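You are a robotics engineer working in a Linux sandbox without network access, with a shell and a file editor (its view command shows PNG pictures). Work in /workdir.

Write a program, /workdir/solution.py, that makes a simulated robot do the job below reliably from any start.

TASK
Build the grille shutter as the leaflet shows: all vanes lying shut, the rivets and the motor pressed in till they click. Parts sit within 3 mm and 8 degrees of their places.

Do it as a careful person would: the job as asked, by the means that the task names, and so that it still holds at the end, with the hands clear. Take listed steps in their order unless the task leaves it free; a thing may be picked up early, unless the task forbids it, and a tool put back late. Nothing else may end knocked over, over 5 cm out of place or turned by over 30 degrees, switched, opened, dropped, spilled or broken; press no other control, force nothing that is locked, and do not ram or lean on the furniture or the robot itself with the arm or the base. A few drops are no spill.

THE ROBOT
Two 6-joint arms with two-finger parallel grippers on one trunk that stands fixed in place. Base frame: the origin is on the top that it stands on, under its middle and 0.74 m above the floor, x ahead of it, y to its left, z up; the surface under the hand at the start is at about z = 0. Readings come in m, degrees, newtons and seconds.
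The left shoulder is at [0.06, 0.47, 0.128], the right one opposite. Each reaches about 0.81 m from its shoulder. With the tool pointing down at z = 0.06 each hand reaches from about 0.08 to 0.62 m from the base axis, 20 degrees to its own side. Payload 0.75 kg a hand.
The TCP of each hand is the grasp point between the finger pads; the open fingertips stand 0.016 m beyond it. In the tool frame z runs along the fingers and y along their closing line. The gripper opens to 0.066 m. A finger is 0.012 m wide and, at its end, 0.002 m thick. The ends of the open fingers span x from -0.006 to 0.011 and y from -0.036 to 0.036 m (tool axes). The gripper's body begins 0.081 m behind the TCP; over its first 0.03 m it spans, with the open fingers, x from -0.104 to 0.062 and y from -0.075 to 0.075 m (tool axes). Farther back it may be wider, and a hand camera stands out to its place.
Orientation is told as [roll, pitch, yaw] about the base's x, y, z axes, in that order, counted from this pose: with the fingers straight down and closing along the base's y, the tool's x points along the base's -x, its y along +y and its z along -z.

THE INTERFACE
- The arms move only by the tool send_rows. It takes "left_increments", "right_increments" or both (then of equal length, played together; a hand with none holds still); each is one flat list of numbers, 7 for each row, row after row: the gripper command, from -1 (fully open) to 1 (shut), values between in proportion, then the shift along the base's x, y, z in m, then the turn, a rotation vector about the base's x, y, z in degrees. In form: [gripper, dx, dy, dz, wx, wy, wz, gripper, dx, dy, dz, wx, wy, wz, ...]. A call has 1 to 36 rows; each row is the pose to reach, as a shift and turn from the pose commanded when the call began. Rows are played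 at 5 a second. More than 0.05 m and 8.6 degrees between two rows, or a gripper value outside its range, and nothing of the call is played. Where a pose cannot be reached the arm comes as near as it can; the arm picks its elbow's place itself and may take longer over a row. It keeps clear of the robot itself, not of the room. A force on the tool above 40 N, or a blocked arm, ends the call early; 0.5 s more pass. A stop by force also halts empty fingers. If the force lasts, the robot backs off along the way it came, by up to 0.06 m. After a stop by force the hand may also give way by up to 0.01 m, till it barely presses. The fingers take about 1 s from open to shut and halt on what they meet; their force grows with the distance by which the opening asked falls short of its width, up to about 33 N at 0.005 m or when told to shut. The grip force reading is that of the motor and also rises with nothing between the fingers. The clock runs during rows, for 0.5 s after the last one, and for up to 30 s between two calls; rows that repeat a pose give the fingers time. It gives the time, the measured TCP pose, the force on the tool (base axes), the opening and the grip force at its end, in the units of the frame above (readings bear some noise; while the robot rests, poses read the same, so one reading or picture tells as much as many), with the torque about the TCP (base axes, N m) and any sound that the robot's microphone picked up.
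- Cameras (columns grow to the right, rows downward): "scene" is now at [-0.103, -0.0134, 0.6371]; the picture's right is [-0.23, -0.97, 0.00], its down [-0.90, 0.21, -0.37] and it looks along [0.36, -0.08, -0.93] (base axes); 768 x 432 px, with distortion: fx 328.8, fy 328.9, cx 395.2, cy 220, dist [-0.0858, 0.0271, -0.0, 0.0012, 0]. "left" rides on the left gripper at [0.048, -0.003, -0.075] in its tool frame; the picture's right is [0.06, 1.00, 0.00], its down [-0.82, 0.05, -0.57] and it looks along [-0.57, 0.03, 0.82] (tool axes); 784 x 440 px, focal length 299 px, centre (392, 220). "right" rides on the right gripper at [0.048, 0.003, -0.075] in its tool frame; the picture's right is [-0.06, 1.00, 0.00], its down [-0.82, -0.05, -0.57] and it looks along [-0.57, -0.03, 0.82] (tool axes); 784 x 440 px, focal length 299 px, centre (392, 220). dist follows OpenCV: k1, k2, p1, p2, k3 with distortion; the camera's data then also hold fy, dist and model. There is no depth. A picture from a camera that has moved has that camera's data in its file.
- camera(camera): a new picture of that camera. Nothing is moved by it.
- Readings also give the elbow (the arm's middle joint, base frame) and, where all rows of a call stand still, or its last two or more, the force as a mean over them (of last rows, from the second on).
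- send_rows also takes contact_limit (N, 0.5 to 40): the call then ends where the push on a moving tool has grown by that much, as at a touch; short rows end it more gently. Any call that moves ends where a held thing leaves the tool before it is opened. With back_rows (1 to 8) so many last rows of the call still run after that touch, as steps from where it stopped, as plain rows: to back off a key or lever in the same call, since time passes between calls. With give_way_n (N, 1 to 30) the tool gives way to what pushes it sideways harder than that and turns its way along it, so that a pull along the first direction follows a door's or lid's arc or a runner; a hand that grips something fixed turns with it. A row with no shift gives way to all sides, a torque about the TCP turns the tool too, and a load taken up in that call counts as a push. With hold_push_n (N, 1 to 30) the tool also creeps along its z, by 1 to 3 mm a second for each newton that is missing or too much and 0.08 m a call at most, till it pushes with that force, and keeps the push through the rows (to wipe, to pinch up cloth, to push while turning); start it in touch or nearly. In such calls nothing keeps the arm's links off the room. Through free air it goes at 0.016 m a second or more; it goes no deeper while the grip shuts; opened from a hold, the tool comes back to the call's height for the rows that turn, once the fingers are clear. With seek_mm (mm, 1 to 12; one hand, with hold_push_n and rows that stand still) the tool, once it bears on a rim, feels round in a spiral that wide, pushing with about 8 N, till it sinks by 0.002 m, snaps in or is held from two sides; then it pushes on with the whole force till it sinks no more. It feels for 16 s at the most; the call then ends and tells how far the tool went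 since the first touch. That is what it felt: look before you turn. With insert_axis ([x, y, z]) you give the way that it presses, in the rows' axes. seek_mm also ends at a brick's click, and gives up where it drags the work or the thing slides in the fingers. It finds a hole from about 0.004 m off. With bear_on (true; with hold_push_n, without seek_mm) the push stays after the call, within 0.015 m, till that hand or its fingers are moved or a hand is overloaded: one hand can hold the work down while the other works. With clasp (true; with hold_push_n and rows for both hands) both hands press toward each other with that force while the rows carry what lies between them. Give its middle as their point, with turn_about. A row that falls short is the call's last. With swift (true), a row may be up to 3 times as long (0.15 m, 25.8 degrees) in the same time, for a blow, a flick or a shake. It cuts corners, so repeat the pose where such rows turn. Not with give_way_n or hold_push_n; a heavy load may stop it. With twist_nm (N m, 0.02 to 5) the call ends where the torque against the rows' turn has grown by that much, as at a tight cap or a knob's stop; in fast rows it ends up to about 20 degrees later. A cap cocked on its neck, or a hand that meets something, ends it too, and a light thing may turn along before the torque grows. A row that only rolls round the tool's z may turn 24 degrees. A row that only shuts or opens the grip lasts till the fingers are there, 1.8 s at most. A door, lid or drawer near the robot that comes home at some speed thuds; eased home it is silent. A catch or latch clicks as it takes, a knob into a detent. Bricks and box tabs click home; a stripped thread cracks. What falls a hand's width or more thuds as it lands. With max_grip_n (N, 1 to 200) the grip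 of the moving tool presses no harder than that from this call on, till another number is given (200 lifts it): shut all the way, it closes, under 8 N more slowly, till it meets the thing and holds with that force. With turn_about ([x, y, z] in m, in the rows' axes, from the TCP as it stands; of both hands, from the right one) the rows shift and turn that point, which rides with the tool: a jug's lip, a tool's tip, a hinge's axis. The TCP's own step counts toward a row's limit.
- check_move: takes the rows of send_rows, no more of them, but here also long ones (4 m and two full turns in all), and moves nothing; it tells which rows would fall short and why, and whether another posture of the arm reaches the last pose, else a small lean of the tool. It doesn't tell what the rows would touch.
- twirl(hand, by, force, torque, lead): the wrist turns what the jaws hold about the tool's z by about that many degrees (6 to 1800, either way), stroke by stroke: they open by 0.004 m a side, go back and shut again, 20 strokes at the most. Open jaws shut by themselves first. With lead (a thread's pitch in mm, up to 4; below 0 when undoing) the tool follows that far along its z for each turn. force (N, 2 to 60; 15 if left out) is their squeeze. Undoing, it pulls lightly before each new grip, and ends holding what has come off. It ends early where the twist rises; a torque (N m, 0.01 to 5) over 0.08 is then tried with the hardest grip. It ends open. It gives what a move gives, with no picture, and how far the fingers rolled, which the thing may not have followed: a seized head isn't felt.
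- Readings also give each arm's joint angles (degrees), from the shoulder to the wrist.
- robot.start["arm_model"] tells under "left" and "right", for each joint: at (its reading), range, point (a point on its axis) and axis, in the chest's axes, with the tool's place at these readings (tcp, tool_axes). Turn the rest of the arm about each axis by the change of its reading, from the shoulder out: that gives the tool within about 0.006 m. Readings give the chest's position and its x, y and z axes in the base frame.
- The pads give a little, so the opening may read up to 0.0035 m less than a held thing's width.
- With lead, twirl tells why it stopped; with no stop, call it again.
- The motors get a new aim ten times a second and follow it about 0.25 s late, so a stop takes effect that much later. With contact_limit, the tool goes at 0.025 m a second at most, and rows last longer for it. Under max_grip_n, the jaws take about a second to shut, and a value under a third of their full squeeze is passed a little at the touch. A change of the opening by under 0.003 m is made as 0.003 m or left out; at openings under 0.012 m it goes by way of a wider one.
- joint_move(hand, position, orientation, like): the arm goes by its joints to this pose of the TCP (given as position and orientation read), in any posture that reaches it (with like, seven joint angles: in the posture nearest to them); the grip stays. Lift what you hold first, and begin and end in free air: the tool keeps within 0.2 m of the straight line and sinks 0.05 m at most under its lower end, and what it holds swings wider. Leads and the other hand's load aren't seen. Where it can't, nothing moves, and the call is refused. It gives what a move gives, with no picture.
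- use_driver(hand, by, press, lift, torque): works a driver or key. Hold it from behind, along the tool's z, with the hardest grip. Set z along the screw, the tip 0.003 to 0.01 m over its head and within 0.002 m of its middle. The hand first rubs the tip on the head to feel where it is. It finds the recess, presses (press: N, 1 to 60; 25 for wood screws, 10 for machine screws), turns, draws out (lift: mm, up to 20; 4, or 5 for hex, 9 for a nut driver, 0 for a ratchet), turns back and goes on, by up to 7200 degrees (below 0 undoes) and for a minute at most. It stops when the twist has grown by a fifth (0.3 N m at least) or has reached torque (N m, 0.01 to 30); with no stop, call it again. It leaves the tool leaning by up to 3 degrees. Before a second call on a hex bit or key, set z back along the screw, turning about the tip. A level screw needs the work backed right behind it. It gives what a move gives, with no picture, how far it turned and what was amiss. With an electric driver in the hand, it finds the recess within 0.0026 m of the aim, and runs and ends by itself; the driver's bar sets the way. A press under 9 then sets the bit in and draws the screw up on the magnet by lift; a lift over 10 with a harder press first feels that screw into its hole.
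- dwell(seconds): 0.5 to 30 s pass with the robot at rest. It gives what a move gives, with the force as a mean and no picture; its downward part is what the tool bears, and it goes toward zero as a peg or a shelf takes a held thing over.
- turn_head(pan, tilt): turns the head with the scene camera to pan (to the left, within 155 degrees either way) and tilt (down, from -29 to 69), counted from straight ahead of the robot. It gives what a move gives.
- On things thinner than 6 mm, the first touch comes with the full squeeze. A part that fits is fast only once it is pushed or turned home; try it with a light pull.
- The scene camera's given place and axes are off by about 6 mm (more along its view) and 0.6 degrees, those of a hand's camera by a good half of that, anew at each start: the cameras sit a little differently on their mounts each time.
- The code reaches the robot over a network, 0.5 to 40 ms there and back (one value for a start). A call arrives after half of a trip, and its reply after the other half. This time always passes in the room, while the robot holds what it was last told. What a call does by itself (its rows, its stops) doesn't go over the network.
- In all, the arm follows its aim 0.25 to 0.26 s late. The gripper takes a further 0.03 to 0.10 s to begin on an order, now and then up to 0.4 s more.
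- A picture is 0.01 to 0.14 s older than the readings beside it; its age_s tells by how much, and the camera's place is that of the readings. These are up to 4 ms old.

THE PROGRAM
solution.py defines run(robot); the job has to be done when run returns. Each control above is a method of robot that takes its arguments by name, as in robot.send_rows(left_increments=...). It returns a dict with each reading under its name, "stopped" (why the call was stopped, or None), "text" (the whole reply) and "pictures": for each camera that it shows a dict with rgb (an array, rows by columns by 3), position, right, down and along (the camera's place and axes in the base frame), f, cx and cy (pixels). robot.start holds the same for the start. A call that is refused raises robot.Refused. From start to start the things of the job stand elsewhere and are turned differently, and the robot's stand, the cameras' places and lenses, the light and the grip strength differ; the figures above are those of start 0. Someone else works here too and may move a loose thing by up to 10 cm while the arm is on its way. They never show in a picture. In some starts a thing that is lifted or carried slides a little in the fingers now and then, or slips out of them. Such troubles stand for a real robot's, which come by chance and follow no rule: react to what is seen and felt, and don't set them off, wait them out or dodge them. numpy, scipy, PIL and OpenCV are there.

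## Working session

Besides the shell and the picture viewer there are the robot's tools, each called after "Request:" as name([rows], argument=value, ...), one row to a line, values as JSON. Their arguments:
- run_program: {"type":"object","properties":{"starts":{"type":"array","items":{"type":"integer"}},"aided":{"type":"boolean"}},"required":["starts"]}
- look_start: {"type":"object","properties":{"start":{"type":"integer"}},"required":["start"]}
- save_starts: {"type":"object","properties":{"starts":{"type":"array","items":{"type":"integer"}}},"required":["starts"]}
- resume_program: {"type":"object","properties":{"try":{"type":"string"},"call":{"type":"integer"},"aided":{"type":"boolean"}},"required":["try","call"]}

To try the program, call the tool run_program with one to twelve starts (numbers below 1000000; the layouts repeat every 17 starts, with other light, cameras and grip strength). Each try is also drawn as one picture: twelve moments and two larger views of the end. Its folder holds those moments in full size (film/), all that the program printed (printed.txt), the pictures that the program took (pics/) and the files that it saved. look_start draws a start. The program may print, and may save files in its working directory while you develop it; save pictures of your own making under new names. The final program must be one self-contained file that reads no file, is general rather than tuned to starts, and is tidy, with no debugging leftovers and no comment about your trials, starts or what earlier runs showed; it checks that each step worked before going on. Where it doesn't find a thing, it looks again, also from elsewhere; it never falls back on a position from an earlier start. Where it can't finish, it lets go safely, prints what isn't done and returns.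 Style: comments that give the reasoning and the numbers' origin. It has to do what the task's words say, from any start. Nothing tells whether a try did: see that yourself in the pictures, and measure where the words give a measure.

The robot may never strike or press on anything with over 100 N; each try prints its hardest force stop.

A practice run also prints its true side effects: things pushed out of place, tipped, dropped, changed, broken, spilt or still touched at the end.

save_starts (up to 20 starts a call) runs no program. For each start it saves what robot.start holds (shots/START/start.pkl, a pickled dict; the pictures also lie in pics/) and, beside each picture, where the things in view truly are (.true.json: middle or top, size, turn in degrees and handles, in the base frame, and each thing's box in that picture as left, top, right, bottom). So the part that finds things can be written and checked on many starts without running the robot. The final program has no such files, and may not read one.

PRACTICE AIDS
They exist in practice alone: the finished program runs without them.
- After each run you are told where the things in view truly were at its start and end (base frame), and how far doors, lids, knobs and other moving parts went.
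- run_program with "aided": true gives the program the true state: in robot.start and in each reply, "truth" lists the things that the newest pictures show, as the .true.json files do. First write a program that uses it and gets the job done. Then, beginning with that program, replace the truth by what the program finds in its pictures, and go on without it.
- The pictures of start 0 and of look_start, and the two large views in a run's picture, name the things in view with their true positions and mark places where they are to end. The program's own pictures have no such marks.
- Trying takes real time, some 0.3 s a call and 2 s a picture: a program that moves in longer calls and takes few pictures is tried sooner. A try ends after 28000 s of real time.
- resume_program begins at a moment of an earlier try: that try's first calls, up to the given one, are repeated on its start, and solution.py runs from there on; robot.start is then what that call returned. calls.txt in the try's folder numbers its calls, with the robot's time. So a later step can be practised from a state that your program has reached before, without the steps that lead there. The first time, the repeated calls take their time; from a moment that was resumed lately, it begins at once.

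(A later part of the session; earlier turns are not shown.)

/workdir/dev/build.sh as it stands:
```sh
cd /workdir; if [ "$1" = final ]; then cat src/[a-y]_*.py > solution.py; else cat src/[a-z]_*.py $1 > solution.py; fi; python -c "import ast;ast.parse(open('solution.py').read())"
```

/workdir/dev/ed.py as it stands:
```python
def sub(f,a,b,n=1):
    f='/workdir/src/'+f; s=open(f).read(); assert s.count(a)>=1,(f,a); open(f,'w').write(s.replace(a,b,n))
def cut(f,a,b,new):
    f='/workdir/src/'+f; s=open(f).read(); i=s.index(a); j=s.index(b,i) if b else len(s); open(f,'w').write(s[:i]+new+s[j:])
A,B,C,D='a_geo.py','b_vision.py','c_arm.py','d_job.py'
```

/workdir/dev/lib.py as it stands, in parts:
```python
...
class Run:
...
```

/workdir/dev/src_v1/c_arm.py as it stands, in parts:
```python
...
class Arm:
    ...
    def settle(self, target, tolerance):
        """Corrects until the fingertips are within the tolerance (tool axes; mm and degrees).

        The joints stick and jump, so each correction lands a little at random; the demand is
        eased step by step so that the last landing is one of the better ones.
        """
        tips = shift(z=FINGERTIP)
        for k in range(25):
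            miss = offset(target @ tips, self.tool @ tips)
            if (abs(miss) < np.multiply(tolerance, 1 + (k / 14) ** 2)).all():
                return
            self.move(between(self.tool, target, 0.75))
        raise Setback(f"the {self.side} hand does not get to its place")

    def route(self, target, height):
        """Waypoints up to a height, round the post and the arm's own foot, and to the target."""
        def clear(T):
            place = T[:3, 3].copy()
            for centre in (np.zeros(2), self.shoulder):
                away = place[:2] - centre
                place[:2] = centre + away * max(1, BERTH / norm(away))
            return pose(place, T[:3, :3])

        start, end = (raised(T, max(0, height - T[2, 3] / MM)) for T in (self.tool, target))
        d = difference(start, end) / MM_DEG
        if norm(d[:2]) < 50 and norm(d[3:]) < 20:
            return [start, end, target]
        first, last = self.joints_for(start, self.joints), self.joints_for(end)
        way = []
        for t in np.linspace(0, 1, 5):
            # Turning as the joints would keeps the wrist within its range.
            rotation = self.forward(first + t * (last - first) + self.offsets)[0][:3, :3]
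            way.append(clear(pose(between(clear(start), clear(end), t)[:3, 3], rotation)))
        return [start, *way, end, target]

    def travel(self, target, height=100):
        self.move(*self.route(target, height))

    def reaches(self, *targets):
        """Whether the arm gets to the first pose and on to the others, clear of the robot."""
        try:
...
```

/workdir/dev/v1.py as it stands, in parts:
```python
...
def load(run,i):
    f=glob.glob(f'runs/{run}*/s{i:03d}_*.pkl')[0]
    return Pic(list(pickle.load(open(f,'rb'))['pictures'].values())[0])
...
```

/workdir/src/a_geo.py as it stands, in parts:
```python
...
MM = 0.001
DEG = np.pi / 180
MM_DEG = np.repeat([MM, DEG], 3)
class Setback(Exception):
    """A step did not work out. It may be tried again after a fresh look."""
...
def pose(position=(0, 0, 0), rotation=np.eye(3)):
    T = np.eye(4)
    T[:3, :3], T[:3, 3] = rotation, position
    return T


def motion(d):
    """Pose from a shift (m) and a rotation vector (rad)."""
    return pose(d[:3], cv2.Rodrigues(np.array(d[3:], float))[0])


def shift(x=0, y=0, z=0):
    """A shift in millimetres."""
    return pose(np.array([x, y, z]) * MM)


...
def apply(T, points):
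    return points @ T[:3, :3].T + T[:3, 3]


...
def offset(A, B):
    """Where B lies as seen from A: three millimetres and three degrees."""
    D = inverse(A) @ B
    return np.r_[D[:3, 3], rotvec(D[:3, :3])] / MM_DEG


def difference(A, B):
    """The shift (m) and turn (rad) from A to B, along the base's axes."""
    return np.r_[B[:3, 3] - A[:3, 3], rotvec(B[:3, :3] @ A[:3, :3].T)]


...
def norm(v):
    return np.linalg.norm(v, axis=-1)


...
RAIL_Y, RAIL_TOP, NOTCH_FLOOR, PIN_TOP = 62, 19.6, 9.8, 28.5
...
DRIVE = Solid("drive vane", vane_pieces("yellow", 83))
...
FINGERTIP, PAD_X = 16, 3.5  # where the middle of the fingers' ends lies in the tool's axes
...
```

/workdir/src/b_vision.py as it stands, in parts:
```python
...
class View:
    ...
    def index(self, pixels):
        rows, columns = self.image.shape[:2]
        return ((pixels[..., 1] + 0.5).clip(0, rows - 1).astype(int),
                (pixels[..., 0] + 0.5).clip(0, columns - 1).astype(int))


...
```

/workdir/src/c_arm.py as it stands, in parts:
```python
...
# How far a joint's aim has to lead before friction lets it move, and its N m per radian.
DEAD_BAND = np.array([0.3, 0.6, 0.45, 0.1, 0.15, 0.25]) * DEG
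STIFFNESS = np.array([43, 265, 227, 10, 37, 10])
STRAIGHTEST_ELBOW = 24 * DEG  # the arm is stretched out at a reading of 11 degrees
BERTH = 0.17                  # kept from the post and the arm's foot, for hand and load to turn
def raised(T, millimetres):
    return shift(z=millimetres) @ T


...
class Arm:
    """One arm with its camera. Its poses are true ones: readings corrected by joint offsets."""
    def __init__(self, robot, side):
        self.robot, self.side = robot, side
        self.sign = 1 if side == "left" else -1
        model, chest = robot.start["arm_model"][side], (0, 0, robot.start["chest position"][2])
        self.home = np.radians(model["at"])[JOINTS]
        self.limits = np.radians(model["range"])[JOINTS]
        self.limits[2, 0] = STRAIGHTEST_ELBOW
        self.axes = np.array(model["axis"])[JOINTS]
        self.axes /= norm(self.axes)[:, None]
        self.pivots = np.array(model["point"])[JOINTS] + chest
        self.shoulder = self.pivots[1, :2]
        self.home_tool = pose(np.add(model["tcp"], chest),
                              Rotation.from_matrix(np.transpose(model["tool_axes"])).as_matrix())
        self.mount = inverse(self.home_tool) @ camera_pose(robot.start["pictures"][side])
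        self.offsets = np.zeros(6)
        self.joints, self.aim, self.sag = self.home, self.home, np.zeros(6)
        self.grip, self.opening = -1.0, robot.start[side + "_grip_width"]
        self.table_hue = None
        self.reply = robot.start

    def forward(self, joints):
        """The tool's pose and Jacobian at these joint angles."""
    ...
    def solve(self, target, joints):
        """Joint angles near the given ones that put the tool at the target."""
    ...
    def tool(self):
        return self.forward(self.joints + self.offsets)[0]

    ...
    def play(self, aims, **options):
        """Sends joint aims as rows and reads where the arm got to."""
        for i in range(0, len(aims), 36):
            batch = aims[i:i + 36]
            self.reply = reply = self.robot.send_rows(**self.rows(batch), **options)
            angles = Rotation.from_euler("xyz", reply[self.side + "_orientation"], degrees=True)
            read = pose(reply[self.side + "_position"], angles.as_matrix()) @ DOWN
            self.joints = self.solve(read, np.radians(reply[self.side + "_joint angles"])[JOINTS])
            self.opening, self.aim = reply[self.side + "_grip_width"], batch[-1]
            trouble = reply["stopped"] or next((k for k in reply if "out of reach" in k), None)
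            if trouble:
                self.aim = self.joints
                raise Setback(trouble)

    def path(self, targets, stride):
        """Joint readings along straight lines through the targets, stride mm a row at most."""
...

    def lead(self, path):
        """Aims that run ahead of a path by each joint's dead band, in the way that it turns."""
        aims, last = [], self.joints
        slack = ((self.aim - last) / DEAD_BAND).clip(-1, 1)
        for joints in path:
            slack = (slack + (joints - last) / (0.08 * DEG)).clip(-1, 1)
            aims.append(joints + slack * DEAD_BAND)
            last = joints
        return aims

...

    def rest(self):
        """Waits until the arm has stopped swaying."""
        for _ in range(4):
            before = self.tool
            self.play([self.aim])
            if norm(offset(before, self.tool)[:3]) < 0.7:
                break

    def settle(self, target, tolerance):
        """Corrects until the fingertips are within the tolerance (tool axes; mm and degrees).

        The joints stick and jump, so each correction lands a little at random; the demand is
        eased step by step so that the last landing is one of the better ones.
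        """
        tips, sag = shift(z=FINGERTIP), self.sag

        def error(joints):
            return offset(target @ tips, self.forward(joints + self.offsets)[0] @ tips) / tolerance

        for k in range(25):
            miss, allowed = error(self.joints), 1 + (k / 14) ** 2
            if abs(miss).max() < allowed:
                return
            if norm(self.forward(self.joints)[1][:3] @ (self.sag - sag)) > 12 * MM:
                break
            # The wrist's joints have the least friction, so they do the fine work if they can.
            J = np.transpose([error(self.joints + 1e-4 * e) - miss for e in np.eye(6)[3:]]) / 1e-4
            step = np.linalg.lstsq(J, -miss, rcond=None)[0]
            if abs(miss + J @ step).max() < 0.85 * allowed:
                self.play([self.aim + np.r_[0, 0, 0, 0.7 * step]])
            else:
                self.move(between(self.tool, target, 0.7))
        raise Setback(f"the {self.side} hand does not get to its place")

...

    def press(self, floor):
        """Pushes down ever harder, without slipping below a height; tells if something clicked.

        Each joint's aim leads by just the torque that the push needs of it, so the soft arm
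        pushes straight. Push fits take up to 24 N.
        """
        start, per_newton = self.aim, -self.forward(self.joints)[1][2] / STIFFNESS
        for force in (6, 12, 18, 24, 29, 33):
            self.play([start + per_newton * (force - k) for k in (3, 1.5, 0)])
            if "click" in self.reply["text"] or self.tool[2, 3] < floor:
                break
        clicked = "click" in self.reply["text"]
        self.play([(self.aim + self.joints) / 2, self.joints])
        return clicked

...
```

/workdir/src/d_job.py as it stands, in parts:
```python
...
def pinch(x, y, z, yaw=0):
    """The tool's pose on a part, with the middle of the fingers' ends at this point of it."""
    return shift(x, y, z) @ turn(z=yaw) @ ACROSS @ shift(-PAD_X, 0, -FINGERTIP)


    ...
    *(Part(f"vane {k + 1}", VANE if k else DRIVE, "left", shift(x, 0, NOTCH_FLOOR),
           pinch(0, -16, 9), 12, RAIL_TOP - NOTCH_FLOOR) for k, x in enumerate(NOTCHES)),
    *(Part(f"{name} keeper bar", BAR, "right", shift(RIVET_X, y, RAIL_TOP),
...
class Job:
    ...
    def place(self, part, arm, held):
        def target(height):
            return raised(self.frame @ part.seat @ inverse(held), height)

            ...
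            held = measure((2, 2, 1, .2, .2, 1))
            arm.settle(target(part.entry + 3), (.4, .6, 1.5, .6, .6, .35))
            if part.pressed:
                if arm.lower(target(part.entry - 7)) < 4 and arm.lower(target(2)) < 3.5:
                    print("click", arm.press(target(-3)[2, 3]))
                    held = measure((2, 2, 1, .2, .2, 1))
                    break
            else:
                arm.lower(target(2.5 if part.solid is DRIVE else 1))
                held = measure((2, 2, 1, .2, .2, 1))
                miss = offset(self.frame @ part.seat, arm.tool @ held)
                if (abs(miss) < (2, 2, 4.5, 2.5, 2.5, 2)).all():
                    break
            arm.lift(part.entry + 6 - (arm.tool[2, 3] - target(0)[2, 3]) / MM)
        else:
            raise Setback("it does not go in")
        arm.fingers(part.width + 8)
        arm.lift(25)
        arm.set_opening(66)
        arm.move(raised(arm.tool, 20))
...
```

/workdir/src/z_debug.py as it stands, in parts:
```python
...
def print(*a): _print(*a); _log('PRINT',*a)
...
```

```bash
cd /workdir && sed -n '30,200p' runs/014_start0/log.txt | cut -c1-170 | sed -n '1,62p'; echo ...; tail -22 runs/014_start0/log.txt | cut -c1-170; tail -8 runs/014_start12/log.txt | cut -c1-270
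```

```text
  CAL [ 0.87 -0.    0.11 -0.03  1.13  0.66] [ 49.64  -3.71 -73.13] rms [0.24 0.24 0.21 0.12 0.07 0.04]
c28 t38 l move<travel<calibrate 12 [169.9  27.2 165. ] [-24.2   9.   -4. ] F [3.9, -6.7, 1.0] w66.0 0.2 
c29 t38 l rest<travel<calibrate 1 [169.8  27.3 165. ] [-24.2   9.   -4. ] F [3.3, -6.6, 1.4] w66.0 0.1 
   F10 pic30 calibrate fingers q0.92 d [-1.05  1.43 -1.33  0.11 -0.24  0.04] at [169.87  27.35 165.06] 176.0
   F11 pic30 calibrate frame q0.99 d [-0.3  -0.33 -0.1   0.04  0.24  0.04] at [166.37 -48.1   -0.1 ] -99.0
  CAL [0.86 0.02 0.09 0.01 1.11 0.63] [ 49.63  -3.76 -73.13] rms [0.25 0.33 0.2  0.1  0.11 0.04]
c32 t41 l move<travel<calibrate 6 [164.6   6.   72.8] [-34.6   0.    0.2] F [0.5, 0.0, 2.8] w66.0 0.0 
c33 t41 l rest<travel<calibrate 1 [164.5   6.   72.7] [-34.6   0.    0.2] F [0.6, -0.7, 3.4] w66.0 0.1 
   F12 pic34 calibrate fingers q0.79 d [-1.06  1.41 -1.27  0.12 -0.26  0.01] at [164.47   5.97  72.68] -179.8
   F13 pic34 calibrate frame q0.96 d [-0.26 -0.06  0.05 -0.    0.27  0.09] at [166.65 -48.32   0.05] -99.0
  CAL [0.87 0.03 0.06 0.02 1.09 0.66] [ 49.62  -3.78 -73.14] rms [0.28 0.38 0.18 0.09 0.14 0.04]
c36 t44 l move<travel<calibrate 10 [164.5 -34.5  73.4] [-7.3 -0.  -0.7] F [-1.3, 8.7, -1.0] w66.0 0.0 
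c37 t45 l rest<travel<calibrate 1 [164.4 -34.7  73.4] [-7.3 -0.  -0.7] F [-1.2, 6.8, 0.1] w66.0 0.1 
   F14 pic38 calibrate fingers q0.84 d [-1.04  1.42 -1.3   0.13 -0.22  0.03] at [164.4  -34.67  73.42] 179.3
   F15 pic38 calibrate frame q0.97 d [ 0.01 -0.83 -0.46 -0.05  0.21 -0.05] at [165.86 -48.62  -0.46] -99.0
  CAL [ 0.86 -0.01  0.11  0.01  1.09  0.68] [ 49.61  -3.79 -73.15] rms [0.26 0.42 0.22 0.09 0.16 0.04]
c39 t50 l move<travel<park 21 [253.9 355.7 207.2] [-1.1  0.3 -0.4] F [3.1, -2.7, 2.0] w66.0 0.0 
c40 t51 l rest<travel<park 1 [253.8 355.8 207.2] [-1.1  0.3 -0.4] F [3.4, -2.5, 1.0] w66.0 0.1 
  SURVEY 41 drive vane [('0.95', 208.0, 153.0, -60), ('0.43', 365.0, -507.0, 0)]
c43 t56 l move<travel<locate 16 [197.9 150.9  96.2] [ 0.4 -1.6 30. ] F [0.7, -0.9, 3.1] w66.0 0.1 
c44 t57 l rest<travel<locate 1 [197.9 151.   95.9] [ 0.4 -1.6 30. ] F [0.4, -0.6, 2.2] w66.0 0.0 
   F16 pic45 locate<fetch drive vane q0.98 d [-3.8   3.44 -0.64 -0.01 -0.55 -2.44] at [209.51 158.5   -0.64] -62.4
c46 t58 l move<fetch 2 [193.7 152.8  44.9] [-0.2  0.  27.3] F [0.2, -1.4, 2.3] w32.1 0.1 
c47 t59 l move<settle<fetch 1 [196.  153.1  41.2] [-0.3  0.1 27.2] F [-0.9, -1.2, 2.4] w32.1 0.0 
c48 t60 l settle<fetch 1 [197.5 153.6  40.6] [-0.5 -0.1 27.1] F [1.5, -2.2, 1.3] w32.1 0.0 
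   F17 pic49 fetch drive vane q0.99 d [-0.01  0.36 -0.03  0.11  0.11  0.01] at [209.83 158.68  -0.66] -62.4
c50 t61 l move<fetch 2 [199.1 155.3  24.9] [-0.4 -0.4 27.6] F [0.1, -1.4, 1.9] w32.1 0.1 
c51 t62 l settle<fetch 1 [198.8 154.6  24.2] [-0.5 -0.3 27.7] F [-0.3, -0.7, 3.2] w32.1 0.0 
c52 t62 l settle<fetch 1 [198.8 152.8  23.9] [-1.   0.1 28. ] F [-0.2, -2.0, 1.6] w32.1 0.1 
c53 t64 l fingers<fetch 3 [198.7 152.7  23.8] [-1.   0.3 27.9] F [0.4, -1.9, 5.6] w10.8 32.8 
c54 t66 l move<lift<fetch 7 [199.7 155.7  77.9] [-0.9  0.1 28.2] F [-0.2, -0.1, -4.2] w10.8 33.0 
   F18 pic55 in_hand<fetch drive vane q0.87 d [-0.07 -1.76 -3.   -6.47 -0.37  0.48] at [209.51 160.59  50.54] -61.6
c56 t69 l move<travel<place 12 [167.5  33.2  65.2] [-0.5 -5.4 -8.8] F [0.1, -0.7, 2.1] w10.8 33.3 
c57 t70 l rest<travel<place 1 [167.5  33.4  64.8] [-0.5 -5.4 -8.8] F [0.2, -1.0, 2.4] w10.8 33.0 
   F19 pic58 measure<place frame q0.92 d [-0.19 -0.37 -0.34  0.02  0.16  0.14] at [166.3  -48.26  -0.34] -98.8
   F20 pic58 in_hand<measure<place drive vane q0.83 d [-0.05 -0.12  0.2  -0.2  -0.07 -0.01] at [180.8   31.2   38.82] -98.7
c59 t71 l move<settle<place 1 [166.7  33.6  53.1] [ 0.1 -6.  -9.3] F [1.5, -1.5, 2.2] w10.8 33.2 
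c60 t72 l move<settle<place 1 [165.6  33.7  48.8] [ 0.2 -6.  -9.3] F [0.8, -2.0, 2.1] w10.8 33.0 
   F21 pic61 measure<place frame q0.89 d [ 0.18 -0.02  0.1  -0.1  -0.03 -0.13] at [166.25 -48.44  -0.24] -99.0
   F22 pic61 in_hand<measure<place drive vane q0.79 d [-0.02 -0.06  0.14 -0.06  0.04  0.02] at [179.14  31.76  23.06] -99.1
c62 t73 l move<lower<place 3 [164.3  33.6  36.8] [ 0.3 -6.3 -9.2] F [0.3, -0.5, 3.0] w10.8 32.5 
   F23 pic63 measure<place frame q0.94 d [ 0.01 -0.28  0.12  0.07 -0.03  0.04] at [165.97 -48.41  -0.12] -98.9
   F24 pic63 in_hand<measure<place drive vane q0.85 d [ 0.03  0.08  0.08  0.17 -0.04 -0.03] at [178.02  31.62  11.24] -99.0
c64 t75 l fingers<place 3 [164.   33.5  36.4] [ 0.3 -6.3 -9.3] F [1.2, -1.0, 2.7] w19.8 0.2 
c65 t76 l move<lift<place 4 [160.5  35.3  57.5] [ 0.9 -6.2 -9.2] F [0.3, 1.2, -4.2] w19.8 0.2 
c66 t77 l move<place 1 [160.3  34.9  78.5] [ 1.2 -6.2 -9.1] F [-0.6, 0.5, -3.1] w66.0 0.1 
c67 t78 l rest<place 1 [160.3  34.8  78.7] [ 1.2 -6.2 -9.1] F [0.4, 0.4, -3.2] w66.0 0.0 
   F25 pic68 place frame q0.83 d [-6.58 -2.36 -0.09 -0.1   0.14 -0.29] at [164.66 -41.54  -0.2 ] -99.2
   F26 pic68 place drive vane q1.00 d [ 0.29 -1.09  1.28 -0.21  0.45 -0.01] at [176.55  38.25  11.22] -99.2
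PRINT vane 1 [ 0.3 -1.1  1.3 -0.2  0.5 -0. ]
c69 t82 l move<travel<park 17 [259.1 355.1 208.4] [-1.5  0.1 -0.2] F [1.7, -2.8, -1.1] w66.0 0.1 
c70 t83 l rest<travel<park 1 [259.4 355.7 208.5] [-1.6  0.1 -0.2] F [2.5, -1.6, -0.4] w66.0 0.0 
  SURVEY 71 vane [('0.96', 44.0, 152.0, -75), ('0.88', 58.0, 252.0, -112), ('0.84', 246.0, 265.0, -98), ('0.41', 9.0, -4.0, 0), ('0.40', -95.0, 286.0, -180), ('0.40', -99
c73 t88 l move<travel<locate 16 [ 33.7 152.5  94.6] [ 0.6 -1.5 14.7] F [0.4, 2.1, 1.4] w66.0 0.0 
c74 t89 l rest<travel<locate 1 [ 33.7 152.3  94.4] [ 0.6 -1.4 14.7] F [1.1, 2.0, 1.5] w66.0 0.1 
   F27 pic75 locate<fetch vane q0.98 d [-3.74  1.77 -0.67 -0.41 -0.11 -2.38] at [ 44.86 156.56  -0.67] -77.4
c76 t90 l move<fetch 2 [ 30.6 151.9  47.6] [-0.4  0.1 12.8] F [-0.2, -0.5, 1.8] w32.1 0.1 
c77 t90 l move<settle<fetch 1 [ 32.6 154.   42.2] [-0.1  0.4 12.6] F [-0.4, 0.1, 2.5] w32.1 0.1 
   F28 pic78 fetch vane q0.97 d [-0.06 -0.36  0.44  0.36  0.18  0.04] at [ 44.5  156.54  -0.23] -77.3
c79 t92 l move<fetch 3 [ 32.5 154.8  25.3] [ 0.1 -0.  12.8] F [0.2, -1.3, 2.2] w32.1 0.1 
c80 t93 l settle<fetch 1 [ 32.3 155.5  24.3] [ 0.1 -0.  12.8] F [0.7, -2.3, 2.0] w32.1 0.0 
c81 t93 l settle<fetch 1 [ 32.5 154.5  23.6] [-0.4  0.1 12.8] F [-0.8, -2.2, 1.6] w32.1 0.0 
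...
   F39 pic115 fetch vane q0.98 d [ 0.1  -0.37  0.53  0.39  0.16  0.02] at [ 57.51 255.09  -0.04] -112.3
c116 t131 l move<fetch 2 [ 47.1 261.   23.9] [  0.3   0.1 -22. ] F [1.3, -2.3, 2.7] w31.8 0.0 
c117 t132 l move<settle<fetch 1 [ 46.7 260.9  24.2] [  0.2  -0.  -22.1] F [1.4, 0.5, -3.2] w31.8 0.1 
c118 t132 l move<settle<fetch 1 [ 46.2 260.2  26.4] [ -0.2  -0.2 -22.3] F [1.7, 0.0, -3.4] w31.8 0.1 
c119 t133 l move<settle<fetch 1 [ 44.5 259.5  24.9] [ -0.4   0.1 -22.6] F [-1.3, 3.3, 0.5] w31.8 0.1 
c120 t134 l settle<fetch 1 [ 44.7 260.4  24.2] [  0.    0.3 -22.6] F [0.3, 3.5, -0.1] w31.8 0.1 
c121 t135 l settle<fetch 1 [ 46.2 260.1  24.3] [  0.2  -0.2 -22.4] F [0.8, 4.6, -1.3] w31.8 0.1 
c122 t136 l fingers<fetch 3 [ 46.2 259.7  24.4] [  0.1  -0.2 -22.4] F [0.2, 4.6, 0.1] w10.8 32.8 
c123 t138 l move<lift<fetch 7 [ 45.5 259.9  80. ] [  0.   -0.3 -22.2] F [1.1, 0.9, -4.7] w10.8 33.4 
   F40 pic124 in_hand<fetch vane q0.97 d [-0.01  0.   -0.28  0.13  0.08 -0.12] at [ 56.89 255.33  55.31] -112.2
c125 t142 l move<travel<place 17 [148.1 -45.4  57.3] [ 0.6  0.4 -9.5] F [0.6, -1.8, 1.1] w10.8 33.3 
c126 t143 l rest<travel<place 1 [148.1 -45.1  56.1] [ 0.7  0.4 -9.5] F [0.3, 0.1, 1.0] w10.8 33.1 
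c127 t144 l rest<travel<place 1 [148.  -45.1  56. ] [ 0.7  0.4 -9.5] F [0.5, 0.2, 0.9] w10.8 33.2 
   F41 pic128 measure<place frame q0.94 d [ 0.15 -0.01 -0.01 -0.14 -0.14 -0.03] at [164.71 -41.63  -0.21] -99.3
   F42 pic128 in_hand<measure<place vane q0.91 d [-0.01 -0.01 -0.04  0.07 -0.09  0.04] at [159.82 -46.7   31.17] -99.4
c129 t145 l move<settle<place 1 [148.  -43.6  44.3] [ 1.2  0.7 -9.7] F [-0.5, -0.2, 5.1] w10.8 33.1 
c130 t146 l move<settle<place 1 [151.5 -44.2  44.7] [ 1.   0.5 -9.3] F [-2.2, 8.8, -1.9] w10.8 32.8 
c131 t146 l move<settle<place 1 [153.6 -45.7  45.4] [ 0.7  0.  -9.4] F [-0.6, 4.9, -1.8] w10.8 33.3 
c132 t147 l move<settle<place 1 [153.4 -46.6  45.3] [ 0.5 -0.1 -9.4] F [0.4, -3.3, -1.0] w10.8 32.5 
c133 t148 l move<settle<place 1 [151.9 -46.8  45.2] [ 0.3  0.3 -9.2] F [2.4, -8.7, -2.1] w10.8 33.0 
c134 t149 l move<settle<place 1 [151.1 -44.1  45.6] [ 1.   0.6 -9.2] F [1.0, 0.9, -3.4] w10.8 32.7 
PRINT vane 3 the left hand does not get to its place
c182 t198 l rest<travel<park 1 [258.2 358.  202.6] [-0.6 -0.2  0.4] F [-3.4, 1.1, -2.8] w66.0 0.1 
  SURVEY 183 vane [('0.97', 107.0, 333.0, -60), ('0.48', 160.0, -27.0, -90), ('0.41', -99.0, 290.0, -180), ('0.40', -97.0, -338.0, -180), ('0.40', -99.0, 94.0, -180), ('0.40', 39.0, 0.0, -180)]
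  CHECK left hand would fall short: row 9 (row 9: the arm would meet the robot's body; short by 0.056 m and 1.0 degrees; no clear posture reaches the last pose from here; it does with the tool turned by [25.0
c186 t204 l move<travel<locate 20 [-96.7 303.5  96.5] [  0.1  -0.5 -90.1] F [0.2, -1.2, 3.0] w66.0 0.1 
c187 t204 l rest<travel<locate 1 [-96.7 303.7  96.2] [  0.2  -0.5 -90.1] F [0.0, -1.1, 2.4] w66.0 0.1 
   F53 pic188 locate<fetch vane q0.33 d [-6.18 -0.16  0.02 -0.   -0.02 -2.28] at [-92.82 290.16   0.02] 177.7
PRINT vane 4 it is nowhere to be seen
c189 t206 l move<lift 4 [-94.3 306.2 128.4] [  0.   -0.8 -90.3] F [0.9, 0.0, -4.2] w66.0 0.0 
```

```bash
cd /workdir && cat > dev/lag.py <<'E'
exec(open('/workdir/dev/lib.py').read())
r=Run(sys.argv[1]); lo,hi=map(int,sys.argv[2:4])
for a,b in zip(r.P,r.P[1:]):
  if lo<=b['n']<=hi: print(b['n'],b['who'][:10].ljust(10),len(b['aims']),(b['T'][:3,3]*1e3).round(1),'q',(b['q'][1:3]/DEG).round(),'dq',(b['q']-a['q'])[:5]/DEG,'lag',(b['aim']-b['q'])[:5]/DEG,'tau',(b['J'].T@b['F'])[:3])
E
python dev/lag.py 014_start0 123 134; python dev/lag.py 014_start1 124 135;  python dev/lag.py 014_start3 168 180
```

```text
123 move<lift< 7 [ 45.5 259.9  80. ] q [-21. 140.] dq [ 0.26 -8.63 -5.7  -0.03 14.21] lag [-0.2  -0.39 -0.49  0.04  0.1 ] tau [-0.21  1.02  1.55]
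125 move<trave 17 [148.1 -45.4  57.3] q [38. 65.] dq [-14.    59.01 -75.8    0.53  17.59] lag [ 0.07  0.16 -0.48 -0.25  0.7 ] tau [-0.04 -0.65 -0.76]
126 rest<trave 1 [148.1 -45.1  56.1] q [39. 65.] dq [ 0.01  0.07  0.11 -0.04 -0.08] lag [ 0.07  0.09 -0.58 -0.21  0.79] tau [-0.08 -0.48 -0.24]
127 rest<trave 1 [148.  -45.1  56. ] q [39. 65.] dq [ 0.01  0.    0.02 -0.   -0.02] lag [ 0.06  0.09 -0.6  -0.21  0.81] tau [-0.28 -0.47 -0.24]
129 move<settl 1 [148.  -43.6  44.3] q [39. 66.] dq [-0.07  0.81  0.86  0.12 -1.1 ] lag [-0.46  0.09 -0.01 -0.28 -0.16] tau [ 0.21 -2.68 -1.5 ]
130 move<settl 1 [151.5 -44.2  44.7] q [39. 65.] dq [-0.33  0.04 -0.14 -0.12 -0.15] lag [-0.15 -0.9  -0.51 -0.12 -0.34] tau [0.18 1.78 3.09]
131 move<settl 1 [153.6 -45.7  45.4] q [39. 65.] dq [-0.05  0.02 -0.19 -0.38 -0.28] lag [ 0.12 -0.91 -0.37  0.22 -0.1 ] tau [-0.12  1.37  1.9 ]
132 move<settl 1 [153.4 -46.6  45.3] q [39. 65.] dq [ 0.05  0.02 -0.02 -0.03 -0.23] lag [ 0.34 -0.92 -0.18  0.33  0.04] tau [ 0.22  0.3  -0.58]
133 move<settl 1 [151.9 -46.8  45.2] q [39. 65.] dq [-0.   -0.05  0.12  0.46 -0.11] lag [ 0.35 -0.86 -0.04 -0.13  0.39] tau [-0.3   0.29 -1.95]
134 move<settl 1 [151.1 -44.1  45.6] q [39. 65.] dq [ 0.01 -0.05  0.03  0.04  0.78] lag [ 0.34 -0.83 -0.35 -0.24 -0.43] tau [-0.52  1.8   1.13]
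125 move<trave 17 [178.7 -46.1  58.6] q [40. 61.] dq [-21.19  58.88 -77.84   1.01  21.16] lag [ 0.32 -0.58  1.02 -0.78 -0.77] tau [-0.19 -0.88 -0.68]
126 rest<trave 1 [178.7 -46.1  58.2] q [40. 61.] dq [-0.    0.02  0.04  0.   -0.06] lag [ 0.32 -0.6   0.97 -0.78 -0.7 ] tau [-0.04 -1.04 -0.59]
128 move<settl 1 [179.1 -47.3  50.6] q [41. 62.] dq [ 0.03  0.18  1.16 -0.11 -1.97] lag [-0.17 -0.98  0.81 -0.39 -0.36] tau [ 0.4  -0.56 -0.52]
129 settle<pla 1 [181.7 -46.7  49.1] q [41. 62.] dq [-0.02 -0.05  0.38 -0.73 -0.49] lag [-0.15 -0.93  0.43 -0.21  0.02] tau [ 0.22 -0.85 -0.86]
131 move<settl 1 [181.2 -46.4  45.9] q [41. 63.] dq [-0.02 -0.    0.64  0.19 -0.76] lag [-0.36 -0.9   0.59  0.09 -0.29] tau [ 0.73 -0.48 -1.12]
132 move<settl 1 [181.7 -46.1  44.7] q [41. 63.] dq [-0.04  0.1   0.06 -0.05 -0.07] lag [-0.33 -1.    0.72  0.2  -0.45] tau [ 0.2  -0.33 -1.32]
133 move<settl 1 [181.5 -46.1  43.1] q [41. 63.] dq [ 0.04 -0.03  0.37 -0.04 -0.47] lag [-0.37 -0.94  0.37  0.23  0.01] tau [ 0.41 -0.54 -2.12]
134 move<settl 1 [181.8 -45.6  42.7] q [41. 63.] dq [-0.21 -0.06  0.2   0.46 -0.12] lag [-0.15 -0.88  0.29 -0.25  0.16] tau [ 0.27  0.05 -2.14]
135 move<settl 1 [182.6 -45.3  44.3] q [40. 64.] dq [ 0.01 -0.23  0.1  -0.27 -0.02] lag [ 0.24 -0.67 -0.5  -0.04  0.26] tau [-0.43  1.51  0.14]
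169 move<fetch 3 [120.6 292.3  24.1] q [-16. 150.] dq [ 0.57  3.38  1.69 -0.53 -5.08] lag [-0.11  0.37  0.21  0.14  0.29] tau [-0.13 -0.75 -1.3 ]
170 settle<fet 1 [120.5 292.3  23.8] q [-16. 150.] dq [ 0.04  0.15 -0.05 -0.02  0.04] lag [-0.16  0.21  0.26  0.01  0.14] tau [ 0.02 -0.31 -0.25]
171 move<settl 1 [120.6 291.7  25.3] q [-17. 150.] dq [ 0.05 -0.53  0.06 -0.03 -0.03] lag [-0.67 -0.2  -0.24  0.31  0.25] tau [-0.06  0.2  -0.56]
172 fingers<fe 3 [121.  291.9  25.8] q [-17. 150.] dq [-0.3  -0.2   0.04  0.21  0.03] lag [-0.37 -0.   -0.27  0.09  0.22] tau [-0.17 -0.31 -1.07]
173 move<lift< 7 [121.9 293.1  80. ] q [-26. 145.] dq [-0.17 -9.14 -5.76 -0.25 14.57] lag [-0.17 -0.34 -0.82  0.24  0.59] tau [-0.2   0.85  1.47]
175 move<trave 20 [166.6 -76.9  57. ] q [48. 48.] dq [  8.27  73.71 -96.76  -0.08  24.72] lag [ 0.09 -1.21  1.87  0.2  -0.7 ] tau [ 0.31 -1.21 -1.05]
176 rest<trave 1 [166.5 -76.9  56.7] q [48. 48.] dq [ 0.01  0.    0.05  0.   -0.05] lag [ 0.08 -1.21  1.82  0.2  -0.65] tau [ 0.1  -1.24 -1.07]
178 move<settl 1 [167.6 -73.9  42.5] q [48. 51.] dq [-0.24 -0.04  2.81  0.19 -2.53] lag [-0.25 -1.52  0.32  0.03 -0.08] tau [ 0.31 -1.21 -2.68]
179 move<settl 1 [167.6 -73.8  40.8] q [47. 52.] dq [ 0.02 -0.23  0.77 -0.08 -0.81] lag [-0.35 -1.28  0.37  0.07 -0.02] tau [ 0.97 -0.85 -3.45]
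180 move<settl 1 [167.8 -74.3  46.5] q [47. 52.] dq [ 0.   -0.82  0.43 -0.04 -0.33] lag [-0.34 -0.53  0.17  0.18  0.07] tau [ 1.08 -0.42 -3.17]
```

```bash
cd /workdir && cat > dev/j4.py <<'E'
exec(open('/workdir/dev/lib.py').read())
rows=[]
for n in ('014_start0','014_start1','014_start3','014_start12'):
  r=Run(n)
  for a,b in zip(r.P,r.P[1:]):
    if a['side']!=b['side'] or 'travel' in b['who'] or 'fingers' in b['who']: continue
    a0=a['aim']
    if b['who'].startswith('move') and 'lift' not in b['who']: a0=a['q']+(a0-a['q']).clip(-DEAD_BAND,DEAD_BAND)
    la,lb=[-(x['J'].T@x['F'])/STIFFNESS for x in (a,b)]
    rows.append((b['aim']-a0,b['q']-a['q'],la,lb,np.full(6,b['n']*DEG),np.full(6,int(n[9:])*DEG),b['J']@(b['q']-a['q']+lb-la-(b['aim']-a0))/MM_DEG*DEG,b['J']@(b['aim']-a0)/MM_DEG*DEG,b['J']@la/MM_DEG*DEG))
R=np.array(rows)/DEG; u,dq,la,lb=R[:,0],R[:,1],R[:,2],R[:,3]; e=dq+lb-la-u
print(len(R))
for j in range(6):
    X=np.c_[u[:,j],la[:,j],lb[:,j],np.sign(u[:,j]),np.ones(len(u))]; c=np.linalg.lstsq(X,e[:,j],rcond=None)[0]
    m=abs(dq[:,j])>.3
    print(j,'std',e[:,j].std().round(2),c,(e[:,j]-X@c).std().round(2),'lag+',lb[m&(dq[:,j]>0),j].mean().round(2),lb[m&(dq[:,j]>0),j].std().round(2),'lag-',lb[m&(dq[:,j]<0),j].mean().round(2),lb[m&(dq[:,j]<0),j].std().round(2))
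for r in R:
    if r[5,0].round() in (0,1) and r[4,0]>126: print(int(r[4,0].round()),'u',r[0,:5],'e',(r[1]+r[3]-r[2]-r[0])[:5],'ucart',r[7,:3],'ecart',r[6])
E
python dev/j4.py; sed -n 128,134p runs/014_start0/calls.txt | cut -c1-260
```

```text
231
0 std 0.38 [-0.19 -0.81  0.96 -0.07  0.02] 0.16 lag+ 0.28 0.19 lag- -0.28 0.18
1 std 0.42 [-0.04  0.57 -0.04 -0.19  0.05] 0.33 lag+ 0.16 0.17 lag- -0.28 0.13
2 std 0.29 [-0.02 -0.29  0.75 -0.16  0.04] 0.25 lag+ 0.3 0.18 lag- -0.32 0.15
3 std 0.93 [-0.16 -0.99  0.95 -0.   -0.02] 0.17 lag+ -0.33 0.72 lag- 0.38 0.77
4 std 1.01 [-0.02 -0.98  0.95  0.04  0.01] 0.24 lag+ -0.17 0.69 lag- 0.6 1.05
5 std 0.37 [-0.09 -0.71  1.11 -0.13  0.01] 0.22 lag+ 0.3 0.18 lag- -0.32 0.18
129 u [-0.59  0.81  1.3  -0.07 -1.41] e [-0.13  0.47 -0.12 -1.96  0.35] ucart [  5.05   3.56 -14.04] ecart [ 7.39  2.77 -3.77  1.05 -1.72 -0.61]
130 u [-0.18 -0.96 -0.64 -0.15 -0.34] e [-0.1   0.03 -0.66  0.53 -2.68] ucart [ 3.23 -5.15 12.05] ecart [  1.59 -12.42   3.11  -3.35  -0.14   0.02]
131 u [ 0.22 -0.29 -0.11 -0.06 -0.23] e [0.12 0.4  0.22 0.66 1.25] ucart [-1.5  -2.07  3.23] ecart [-4.38  5.23 -4.82  1.7   0.99  0.83]
132 u [ 0.26 -0.3   0.17  0.21 -0.09] e [-0.66  0.56  0.44 -0.59  2.38] ucart [-3.06 -0.5   1.92] ecart [ 5.83 12.54 -7.48  3.42  0.08  0.63]
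133 u [ 0.05 -0.32  0.26  0.22  0.23] e [0.64 0.27 0.2  1.67 1.59] ucart [-1.5   1.34  1.61] ecart [-12.64   4.57  -3.55   1.71   1.98  -0.28]
134 u [ 0.05 -0.28 -0.28 -0.1   0.2 ] e [ 0.25 -0.1  -0.46  0.34 -2.46] ucart [ 0.05 -1.07  4.01] ecart [ -1.24 -11.39   3.26  -3.03  -0.26   0.06]
128 u [-0.44 -0.21  1.52 -0.4  -2.17] e [-0.12  0.28 -0.38 -0.5   0.52] ucart [ 5.54  0.41 -5.85] ecart [ 2.64  1.05 -0.67  0.52 -0.38  0.36]
129 u [ 0.    0.    0.   -0.55 -0.11] e [ 0.22  0.01  0.47  0.17 -0.17] ucart [1.92 0.05 0.01] ecart [-2.93  0.96 -2.53  0.27  0.23  0.08]
131 u [-0.23 -0.3   0.8   0.38 -1.07] e [-0.47  0.22 -0.1  -0.86  0.94] ucart [ 0.9  -0.19 -1.25] ecart [ 6.37  4.66 -1.54  1.22 -0.58  0.46]
132 u [-0.07 -0.3   0.33  0.06 -0.37] e [ 0.72  0.36 -0.22  0.19  0.69] ucart [ 0.46 -0.03  1.1 ] ecart [-7.61  0.14 -2.26  0.77  0.37 -1.17]
133 u [-0.04 -0.37  0.29  0.08 -0.32] e [-0.2   0.38  0.28 -0.39  0.78] ucart [ 0.12 -0.24  1.94] ecart [ 2.09  5.2  -5.    1.49 -0.04  0.24]
134 u [-0.06 -0.35  0.11  0.11  0.04] e [0.03 0.16 0.09 0.71 0.28] ucart [0.16 0.2  2.66] ecart [-3.    0.96 -1.9   0.35  0.79 -0.14]
135 u [ 0.4  -0.3  -0.68 -0.21  0.1 ] e [ 0.55 -0.24  0.21  1.32 -2.09] ucart [-2.18 -3.92  6.29] ecart [-7.77 -8.66  1.24 -2.36  0.76  0.12]
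128 143.8 s camera
129 144.9 s send_rows
130 145.6 s send_rows
131 146.4 s send_rows
132 147.1 s send_rows
133 147.9 s send_rows
134 148.6 s send_rows
```

```bash
cd /workdir && cat > dev/j5.py <<'E'
exec(open('/workdir/dev/lib.py').read())
class Rb: pass
D=[]
for n in ('014_start0','014_start1','014_start3','014_start12'):
  r=Run(n); rb=Rb(); rb.start=pickle.load(open(f'shots/{n[9:]}/start.pkl','rb')); A=Arm(rb,'left')
  a=dict(aim=A.home,q=A.home); cmd=A.home_tool; u0=A.home
  for b in r.P:
    if b['side']!='left': continue
    a0=a['aim']
    if b['who'].startswith('move') and not ('lift' in b['who'] and 'lift' not in a.get('who','')) and len(a.get('aims',[]))<99: a0=a['q']+(a0-a['q']).clip(-DEAD_BAND,DEAD_BAND)
    d=difference(A.forward(a0)[0],A.forward(b['aim'])[0]); cmd=pose(cmd[:3,3]+d[:3],motion(d)[:3,:3]@cmd[:3,:3])
    u=A.solve(cmd,b['q']); D.append((int(n[9:]),b['n'],b['who'],u,b['q'],u-u0,b['q']-a['q'])); a=b; u0=u
    if 'rest' in b['who'] and n[9:] in('3','12'): print(n[9:],b['n'],b['who'][12:].ljust(9),(b['q']/DEG).round(),(u-b['q'])/DEG)
pickle.dump(D,open('dev/j5.pkl','wb'))
E
python dev/j5.py
```

```text
3 3 park      [ 28. -26. 119.   0.  86.  28.] [ 0.05  0.39  1.34 -0.49 -1.14  0.03]
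3 9 calibrate [ 70.  12.  85.   5.  75. -20.] [ 0.72  0.2  -0.02 -1.23 -1.39  0.19]
3 13 calibrate [ 58. -13. 125.  27.  41. -49.] [ 0.62 -0.11  0.83 -1.26 -2.41  1.  ]
3 17 calibrate [  65.   11.   99.   14.   50. -111.] [ 0.61 -0.31  1.35 -0.28 -3.96 -0.31]
3 21 calibrate [ 65.  34.  70.  15.  75. -73.] [ 0.67 -0.5   0.79 -1.05 -2.56  0.68]
3 25 calibrate [56. 36. 66. 29. 87.  6.] [ 0.19  0.22 -0.76 -0.52  0.22  0.36]
3 29 calibrate [64.  6. 96. 20. 62. 57.] [ 0.05 -0.14 -0.2   0.3   0.37 -0.41]
3 33 calibrate [ 69.  10. 114.  27.  26.  49.] [-0.13  1.41 -0.67  0.93  0.37 -1.47]
3 37 calibrate [74. 29. 77.  0. 67. 76.] [ 0.01  1.03 -1.58  0.46  0.4  -0.1 ]
3 40 park      [ 30. -25. 119.  -2.  87.  33.] [ 0.21  0.57  1.02 -0.49 -0.85  0.16]
3 44 locate    [ 64.   3. 113.  -3.  65.  60.] [-0.04  1.62 -0.25 -0.01 -0.23 -0.06]
3 58 place     [69. 24. 88. -2. 68. 49.] [ 0.23  1.42 -0.86 -0.2   0.32 -0.02]
3 73           [70. 23. 87. -2. 70. 50.] [ 0.07  0.02 -1.69 -0.13  0.63  0.12]
3 76 park      [ 29. -25. 118.  -2.  86.  33.] [ 0.37  0.74  0.85 -0.62 -0.61  0.4 ]
3 80 locate    [ 46.  -2. 119.  -3.  64.  57.] [ 0.01  1.83 -0.16  0.06 -0.5   0.26]
3 81 locate    [ 46.  -2. 119.  -3.  64.  57.] [ 0.01  1.84 -0.2   0.06 -0.47  0.25]
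3 95 place     [73. 31. 77. -2. 73. 53.] [ 0.14  1.46 -1.4  -0.12  0.93 -0.15]
3 106           [73. 30. 76. -2. 75. 53.] [-0.17 -0.15 -1.84  0.16  0.76  0.09]
3 109 park      [ 29. -25. 118.  -2.  86.  33.] [ 0.18  0.76  0.82 -0.31 -0.62  0.11]
3 113 locate    [100.  -4. 122.  -3.  64. 104.] [-0.59  1.47  0.18  1.04 -0.91 -1.01]
3 126 place     [76. 38. 65. -2. 78. 56.] [-0.1   1.55 -1.84  0.15  1.2  -0.34]
3 127 place     [76. 38. 65. -2. 78. 56.] [-0.07  1.51 -1.82  0.06  1.16 -0.28]
3 157           [76. 36. 64. -2. 79. 56.] [-0.22 -0.48 -1.47 -0.03  0.24  0.09]
3 160 park      [ 29. -26. 117.  -1.  87.  33.] [ 0.26  0.84  0.94 -0.6  -0.72  0.14]
3 164 locate    [ 71. -29. 143.  -2.  66.  44.] [ 0.77  2.52  0.59 -0.55 -1.77  1.01]
3 176 place     [79. 48. 48. -2. 86. 59.] [ 0.11  1.12 -1.24  0.07  0.71  0.19]
12 3 park      [ 28. -25. 119.   1.  86.  28.] [ 0.46  0.17  0.76 -0.54 -0.43  0.65]
12 9 calibrate [ 76.   9.  89.   3.  74. -15.] [ 0.88  0.02  0.04 -1.42 -0.93  1.41]
12 13 calibrate [ 63. -17. 130.  27.  38. -39.] [ 0.78 -0.27  0.82 -1.95 -2.16  1.88]
12 17 calibrate [  68.    7.  106.   17.   47. -108.] [ 0.79 -0.42  1.1  -0.58 -3.57  0.17]
12 21 calibrate [ 67.  29.  79.  21.  70. -74.] [ 0.32 -0.39  0.39 -0.73 -2.17  0.97]
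12 25 calibrate [57. 30. 77. 36. 81.  2.] [ 0.11 -0.51 -0.6  -0.33  0.17  0.32]
12 29 calibrate [ 66.   2. 103.  24.  59.  57.] [-0.02 -0.42  0.25  0.81 -0.15 -0.72]
12 33 calibrate [ 71.   8. 120.  31.  22.  50.] [-0.27  1.18 -0.3   2.64  0.25 -3.12]
12 37 calibrate [75. 24. 86.  6. 63. 76.] [ 0.03  0.06 -0.84  0.58 -0.12 -0.5 ]
12 40 park      [ 26. -26. 119.   5.  87.  28.] [ 0.36  0.23  0.75 -0.59 -0.59  0.23]
12 44 locate    [ 63.  -0. 116.   3.  65.  66.] [-0.21  1.44 -0.14  0.33 -0.34 -0.33]
12 58 place     [74. 18. 97.  4. 66. 73.] [-0.    0.78  0.01  0.61 -0.25 -0.3 ]
12 71           [74. 16. 97.  4. 69. 73.] [-0.16 -0.24 -1.24  0.64 -0.01 -0.3 ]
12 74 park      [ 25. -25. 118.   5.  88.  28.] [ 0.4  -0.22  0.53 -0.36 -0.87  0.16]
12 78 locate    [ 89. -23. 139.   2.  67. 122.] [-0.75  0.97  1.07  1.23 -1.73 -1.23]
12 85 park      [ 26. -24. 119.   5.  87.  29.] [ 0.44  0.93 -0.02 -0.49 -0.65 -0.04]
12 90 locate    [ 97.  -1. 118.   3.  65. 100.] [-0.69  1.12 -0.22  0.97 -0.91 -0.99]
12 103 place     [76. 26. 85.  5. 71. 74.] [-0.2   0.59  0.1   0.59  0.03 -0.24]
12 119           [76. 24. 85.  4. 73. 75.] [-0.5  -0.41 -1.3   0.56  0.22 -0.44]
12 122 park      [ 26. -25. 118.   5.  88.  29.] [-0.34  0.34  0.83 -0.33 -0.6  -0.26]
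12 127 locate    [ 40. -13. 130.   4.  64.  27.] [ 0.64  1.57  0.32 -0.48 -0.85  0.73]
12 143 place     [77. 34. 72.  3. 77. 76.] [-0.08  0.8  -0.72  0.63  0.47  0.01]
12 144 place     [77. 34. 72.  4. 77. 76.] [-0.03  0.79 -0.75  0.53  0.48  0.08]
12 161           [77. 32. 70.  4. 79. 76.] [-0.22 -0.61 -1.42  0.68  0.68 -0.17]
12 164 park      [ 25. -26. 117.   5.  89.  28.] [ 0.62  0.05  1.57 -0.46 -1.03  0.23]
12 169 locate    [131. -18. 135.   3.  64.  43.] [ 0.18  1.74  0.56 -0.01 -1.21  0.02]
12 173 park      [ 27. -26. 120.   4.  87.  29.] [-0.02  0.88 -0.1  -0.37 -0.78  0.4 ]
12 178 locate    [130. -19. 136.   3.  64.  43.] [ 0.56  1.99 -0.07 -0.02 -0.61  0.32]
12 182 park      [ 26. -26. 120.   4.  87.  29.] [ 0.17  0.79 -0.   -0.42 -0.64  0.53]
12 187 locate    [131. -19. 136.   3.  65.  44.] [ 0.18  1.84  0.18  0.1  -0.79 -0.05]
```

```bash
cd /workdir && cat > dev/j6.py <<'E'
exec(open('/workdir/dev/lib.py').read())
class Rb: pass
D=pickle.load(open('dev/j5.pkl','rb')); AR={}
for s in (0,1,3,12):
    rb=Rb(); rb.start=pickle.load(open(f'shots/{s}/start.pkl','rb')); AR[s]=Arm(rb,'left')
X=[];Y=[];JJ=[];I=[]
for i,(s,n,who,u,q,du,dq) in enumerate(D):
    if 'travel' in who: continue
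    A=AR[s]; T,J=A.forward(q); T0,J0=A.forward(A.home)
    M=np.linalg.solve(J,np.vstack([J0[:3],T[:3,:3]@T0[:3,:3].T@J0[3:]]))
    for j in range(6):
        if abs(dq[j])>.4*DEG and dq[j]*du[j]>0:
            x=np.zeros(24+6+6+6); k=list(AR).index(s); x[6*k:6*k+6]=-M[j]; x[24+j]=np.sign(dq[j]); x[30+j]=J[2,j]/STIFFNESS[j]/DEG*(j in(1,2)); x[36+j]=np.sign(dq[j])*(abs(J[2,1])-.4)*(j in(1,2))
            X.append(x);Y.append((u-q)[j]/DEG);JJ.append(j);I.append(i)
X,Y,JJ=map(np.array,(X,Y,JJ)); c=np.linalg.solve(X.T@X+1e-4*np.eye(42),X.T@Y); print(c.reshape(-1,6)); r=Y-X@c
print([(int((JJ==j).sum()),r[JJ==j].std().round(2)) for j in range(6)])
for s in AR: print(s,AR[s].home/DEG,AR[s].forward(AR[s].home)[1][2]/STIFFNESS/DEG, pickle.load(open(f'shots/{s}/start.pkl','rb'))['left_orientation'])
E
python dev/j6.py
```

```text
[[ 0.13 -0.78 -0.81  0.1   0.01  0.07]
 [ 0.08 -0.8  -0.87  0.13  0.08  0.19]
 [ 0.1  -0.88 -0.77  0.02  0.02  0.14]
 [ 0.   -0.64 -0.97  0.02  0.06  0.11]
 [ 0.26  0.64  0.46  0.03  0.1   0.2 ]
 [ 0.   10.13 11.74  0.    0.    0.  ]
 [ 0.    1.28 -0.02  0.    0.    0.  ]]
[(16, np.float64(0.15)), (106, np.float64(0.17)), (114, np.float64(0.21)), (40, np.float64(0.12)), (144, np.float64(0.22)), (42, np.float64(0.22))]
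0 [52.66 20.52 65.16  0.11 95.56 52.27] [-0.   -0.1  -0.07  0.    0.01  0.  ] [0.9, 0.8, -0.3]
1 [ 53.92  28.08  48.65   0.06 104.55  53.51] [-0.   -0.1  -0.07  0.    0.01  0.  ] [1.0, 0.8, -0.4]
3 [ 54.32  28.52  52.58   0.04 100.34  53.79] [-0.   -0.11 -0.07  0.    0.01  0.  ] [1.1, 0.8, -0.5]
12 [51.97 16.31 71.57  0.03 93.4  51.61] [-0.   -0.09 -0.07  0.    0.01  0.  ] [1.0, 0.8, -0.3]
```

```bash
cd /workdir
python - <<'E'
exec(open('dev/ed.py').read())
sub(C,"DEAD_BAND = np.array([0.3, 0.6, 0.45, 0.1, 0.15, 0.25]) * DEG","DEAD_BAND = np.array([0.25, 0.62, 0.43, 0.03, 0.08, 0.17]) * DEG")
sub(C,"STRAIGHTEST_ELBOW =","HAND_WEIGHT = 11              # the arm sags as under so many newtons at the tool\nSTRAIGHTEST_ELBOW =")
sub(C,"        self.joints, self.aim, self.sag = self.home, self.home, np.zeros(6)\n","""        self.joints = self.home
        self.slack = np.zeros(6)  # where each joint stands in its dead band, from -1 to 1
        self.aim = self.home + self.lag(self.home)
""")
sub(C,"                self.aim = self.joints\n                raise","                self.aim, self.slack = self.joints, np.zeros(6)\n                raise")
cut(C,"    def lead(self","    def rest",'''    def lag(self, joints):
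        """How far the aims have to lead the joints, for the arm's weight and its friction."""
        return HAND_WEIGHT * self.forward(joints)[1][2] / STIFFNESS + self.slack * DEAD_BAND

    def surplus(self):
        """The lag beyond that: a small error of the model in free air, a push when touching."""
        return self.aim - self.joints - self.lag(self.joints)

    def follow(self, path, surplus):
        aims = []
        for last, joints in zip([self.joints] + path, path):
            self.slack = (self.slack + (joints - last) / (0.08 * DEG)).clip(-1, 1)
            aims.append(joints + self.lag(joints) + surplus)
        self.play(aims)

    def move(self, *targets, stride=30):
        self.follow(self.path(targets, stride), 0)

''')
cut(C,"        tips, sag =","    def press",'''        tips = shift(z=FINGERTIP)

        def error(joints):
            return offset(target @ tips, self.forward(joints + self.offsets)[0] @ tips) / tolerance

        for k in range(25):
            miss, allowed = error(self.joints), 1 + (k / 14) ** 2
            if abs(miss).max() < allowed:
                return
            if norm(self.forward(self.joints)[1][:3] @ self.surplus()) > 14 * MM:
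                break
            # The wrist has the least friction and the shoulder the most, so it is used last.
            J = np.transpose([error(self.joints + 1e-4 * e) - miss for e in np.eye(6)]) / 1e-4
            for used in ((0, 0, 0, 1, 1, 1), (0, 0, 1, 1, 1, 1), (1, 0, 1, 1, 1, 1), 1):
                step = np.linalg.lstsq(J * used, -miss, rcond=None)[0]
                if abs(miss + J @ step).max() < 0.75 * allowed:
                    break
            self.follow([self.joints + 0.7 * step], self.surplus())
        raise Setback(f"the {self.side} hand does not get to its place")

    def lower(self, target, stride=4):
        """Sinks gently to a pose, pushing a few newtons at most; returns the mm still missing."""
        for _ in range(2):
            self.follow(self.path([target], stride), self.surplus())
            missing = (self.tool[2, 3] - target[2, 3]) / MM
            if not 1.2 < missing < 5:
                break
        return missing

    def lift(self, millimetres):
        """Takes any push off and raises the hand."""
        self.move(raised(self.tool, millimetres), stride=8)

''')
sub(C,"self.play([(self.aim + self.joints) / 2, self.joints])","""eased = self.aim - self.surplus()
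        self.play([(self.aim + eased) / 2, eased])""")
sub(D,"arm.lower(target(2.5 if part.solid is DRIVE else 1))","""tips = apply(target(0), np.array([(-1, 0, FINGERTIP), (9, 0, FINGERTIP)]) * MM)
                arm.lower(target(max(1, RAIL_TOP + 2.5 - (tips[:, 2].min() - self.frame[2, 3]) / MM)))""")
sub(D,"(2, 2, 4.5, 2.5, 2.5, 2)","(2, 2, part.entry - 3.5, 2.5, 2.5, 2)")
sub(D,"pinch(0, -16, 9)","pinch(0, -16, 10)")
E
sh dev/build.sh
```

```text
(no output)
```

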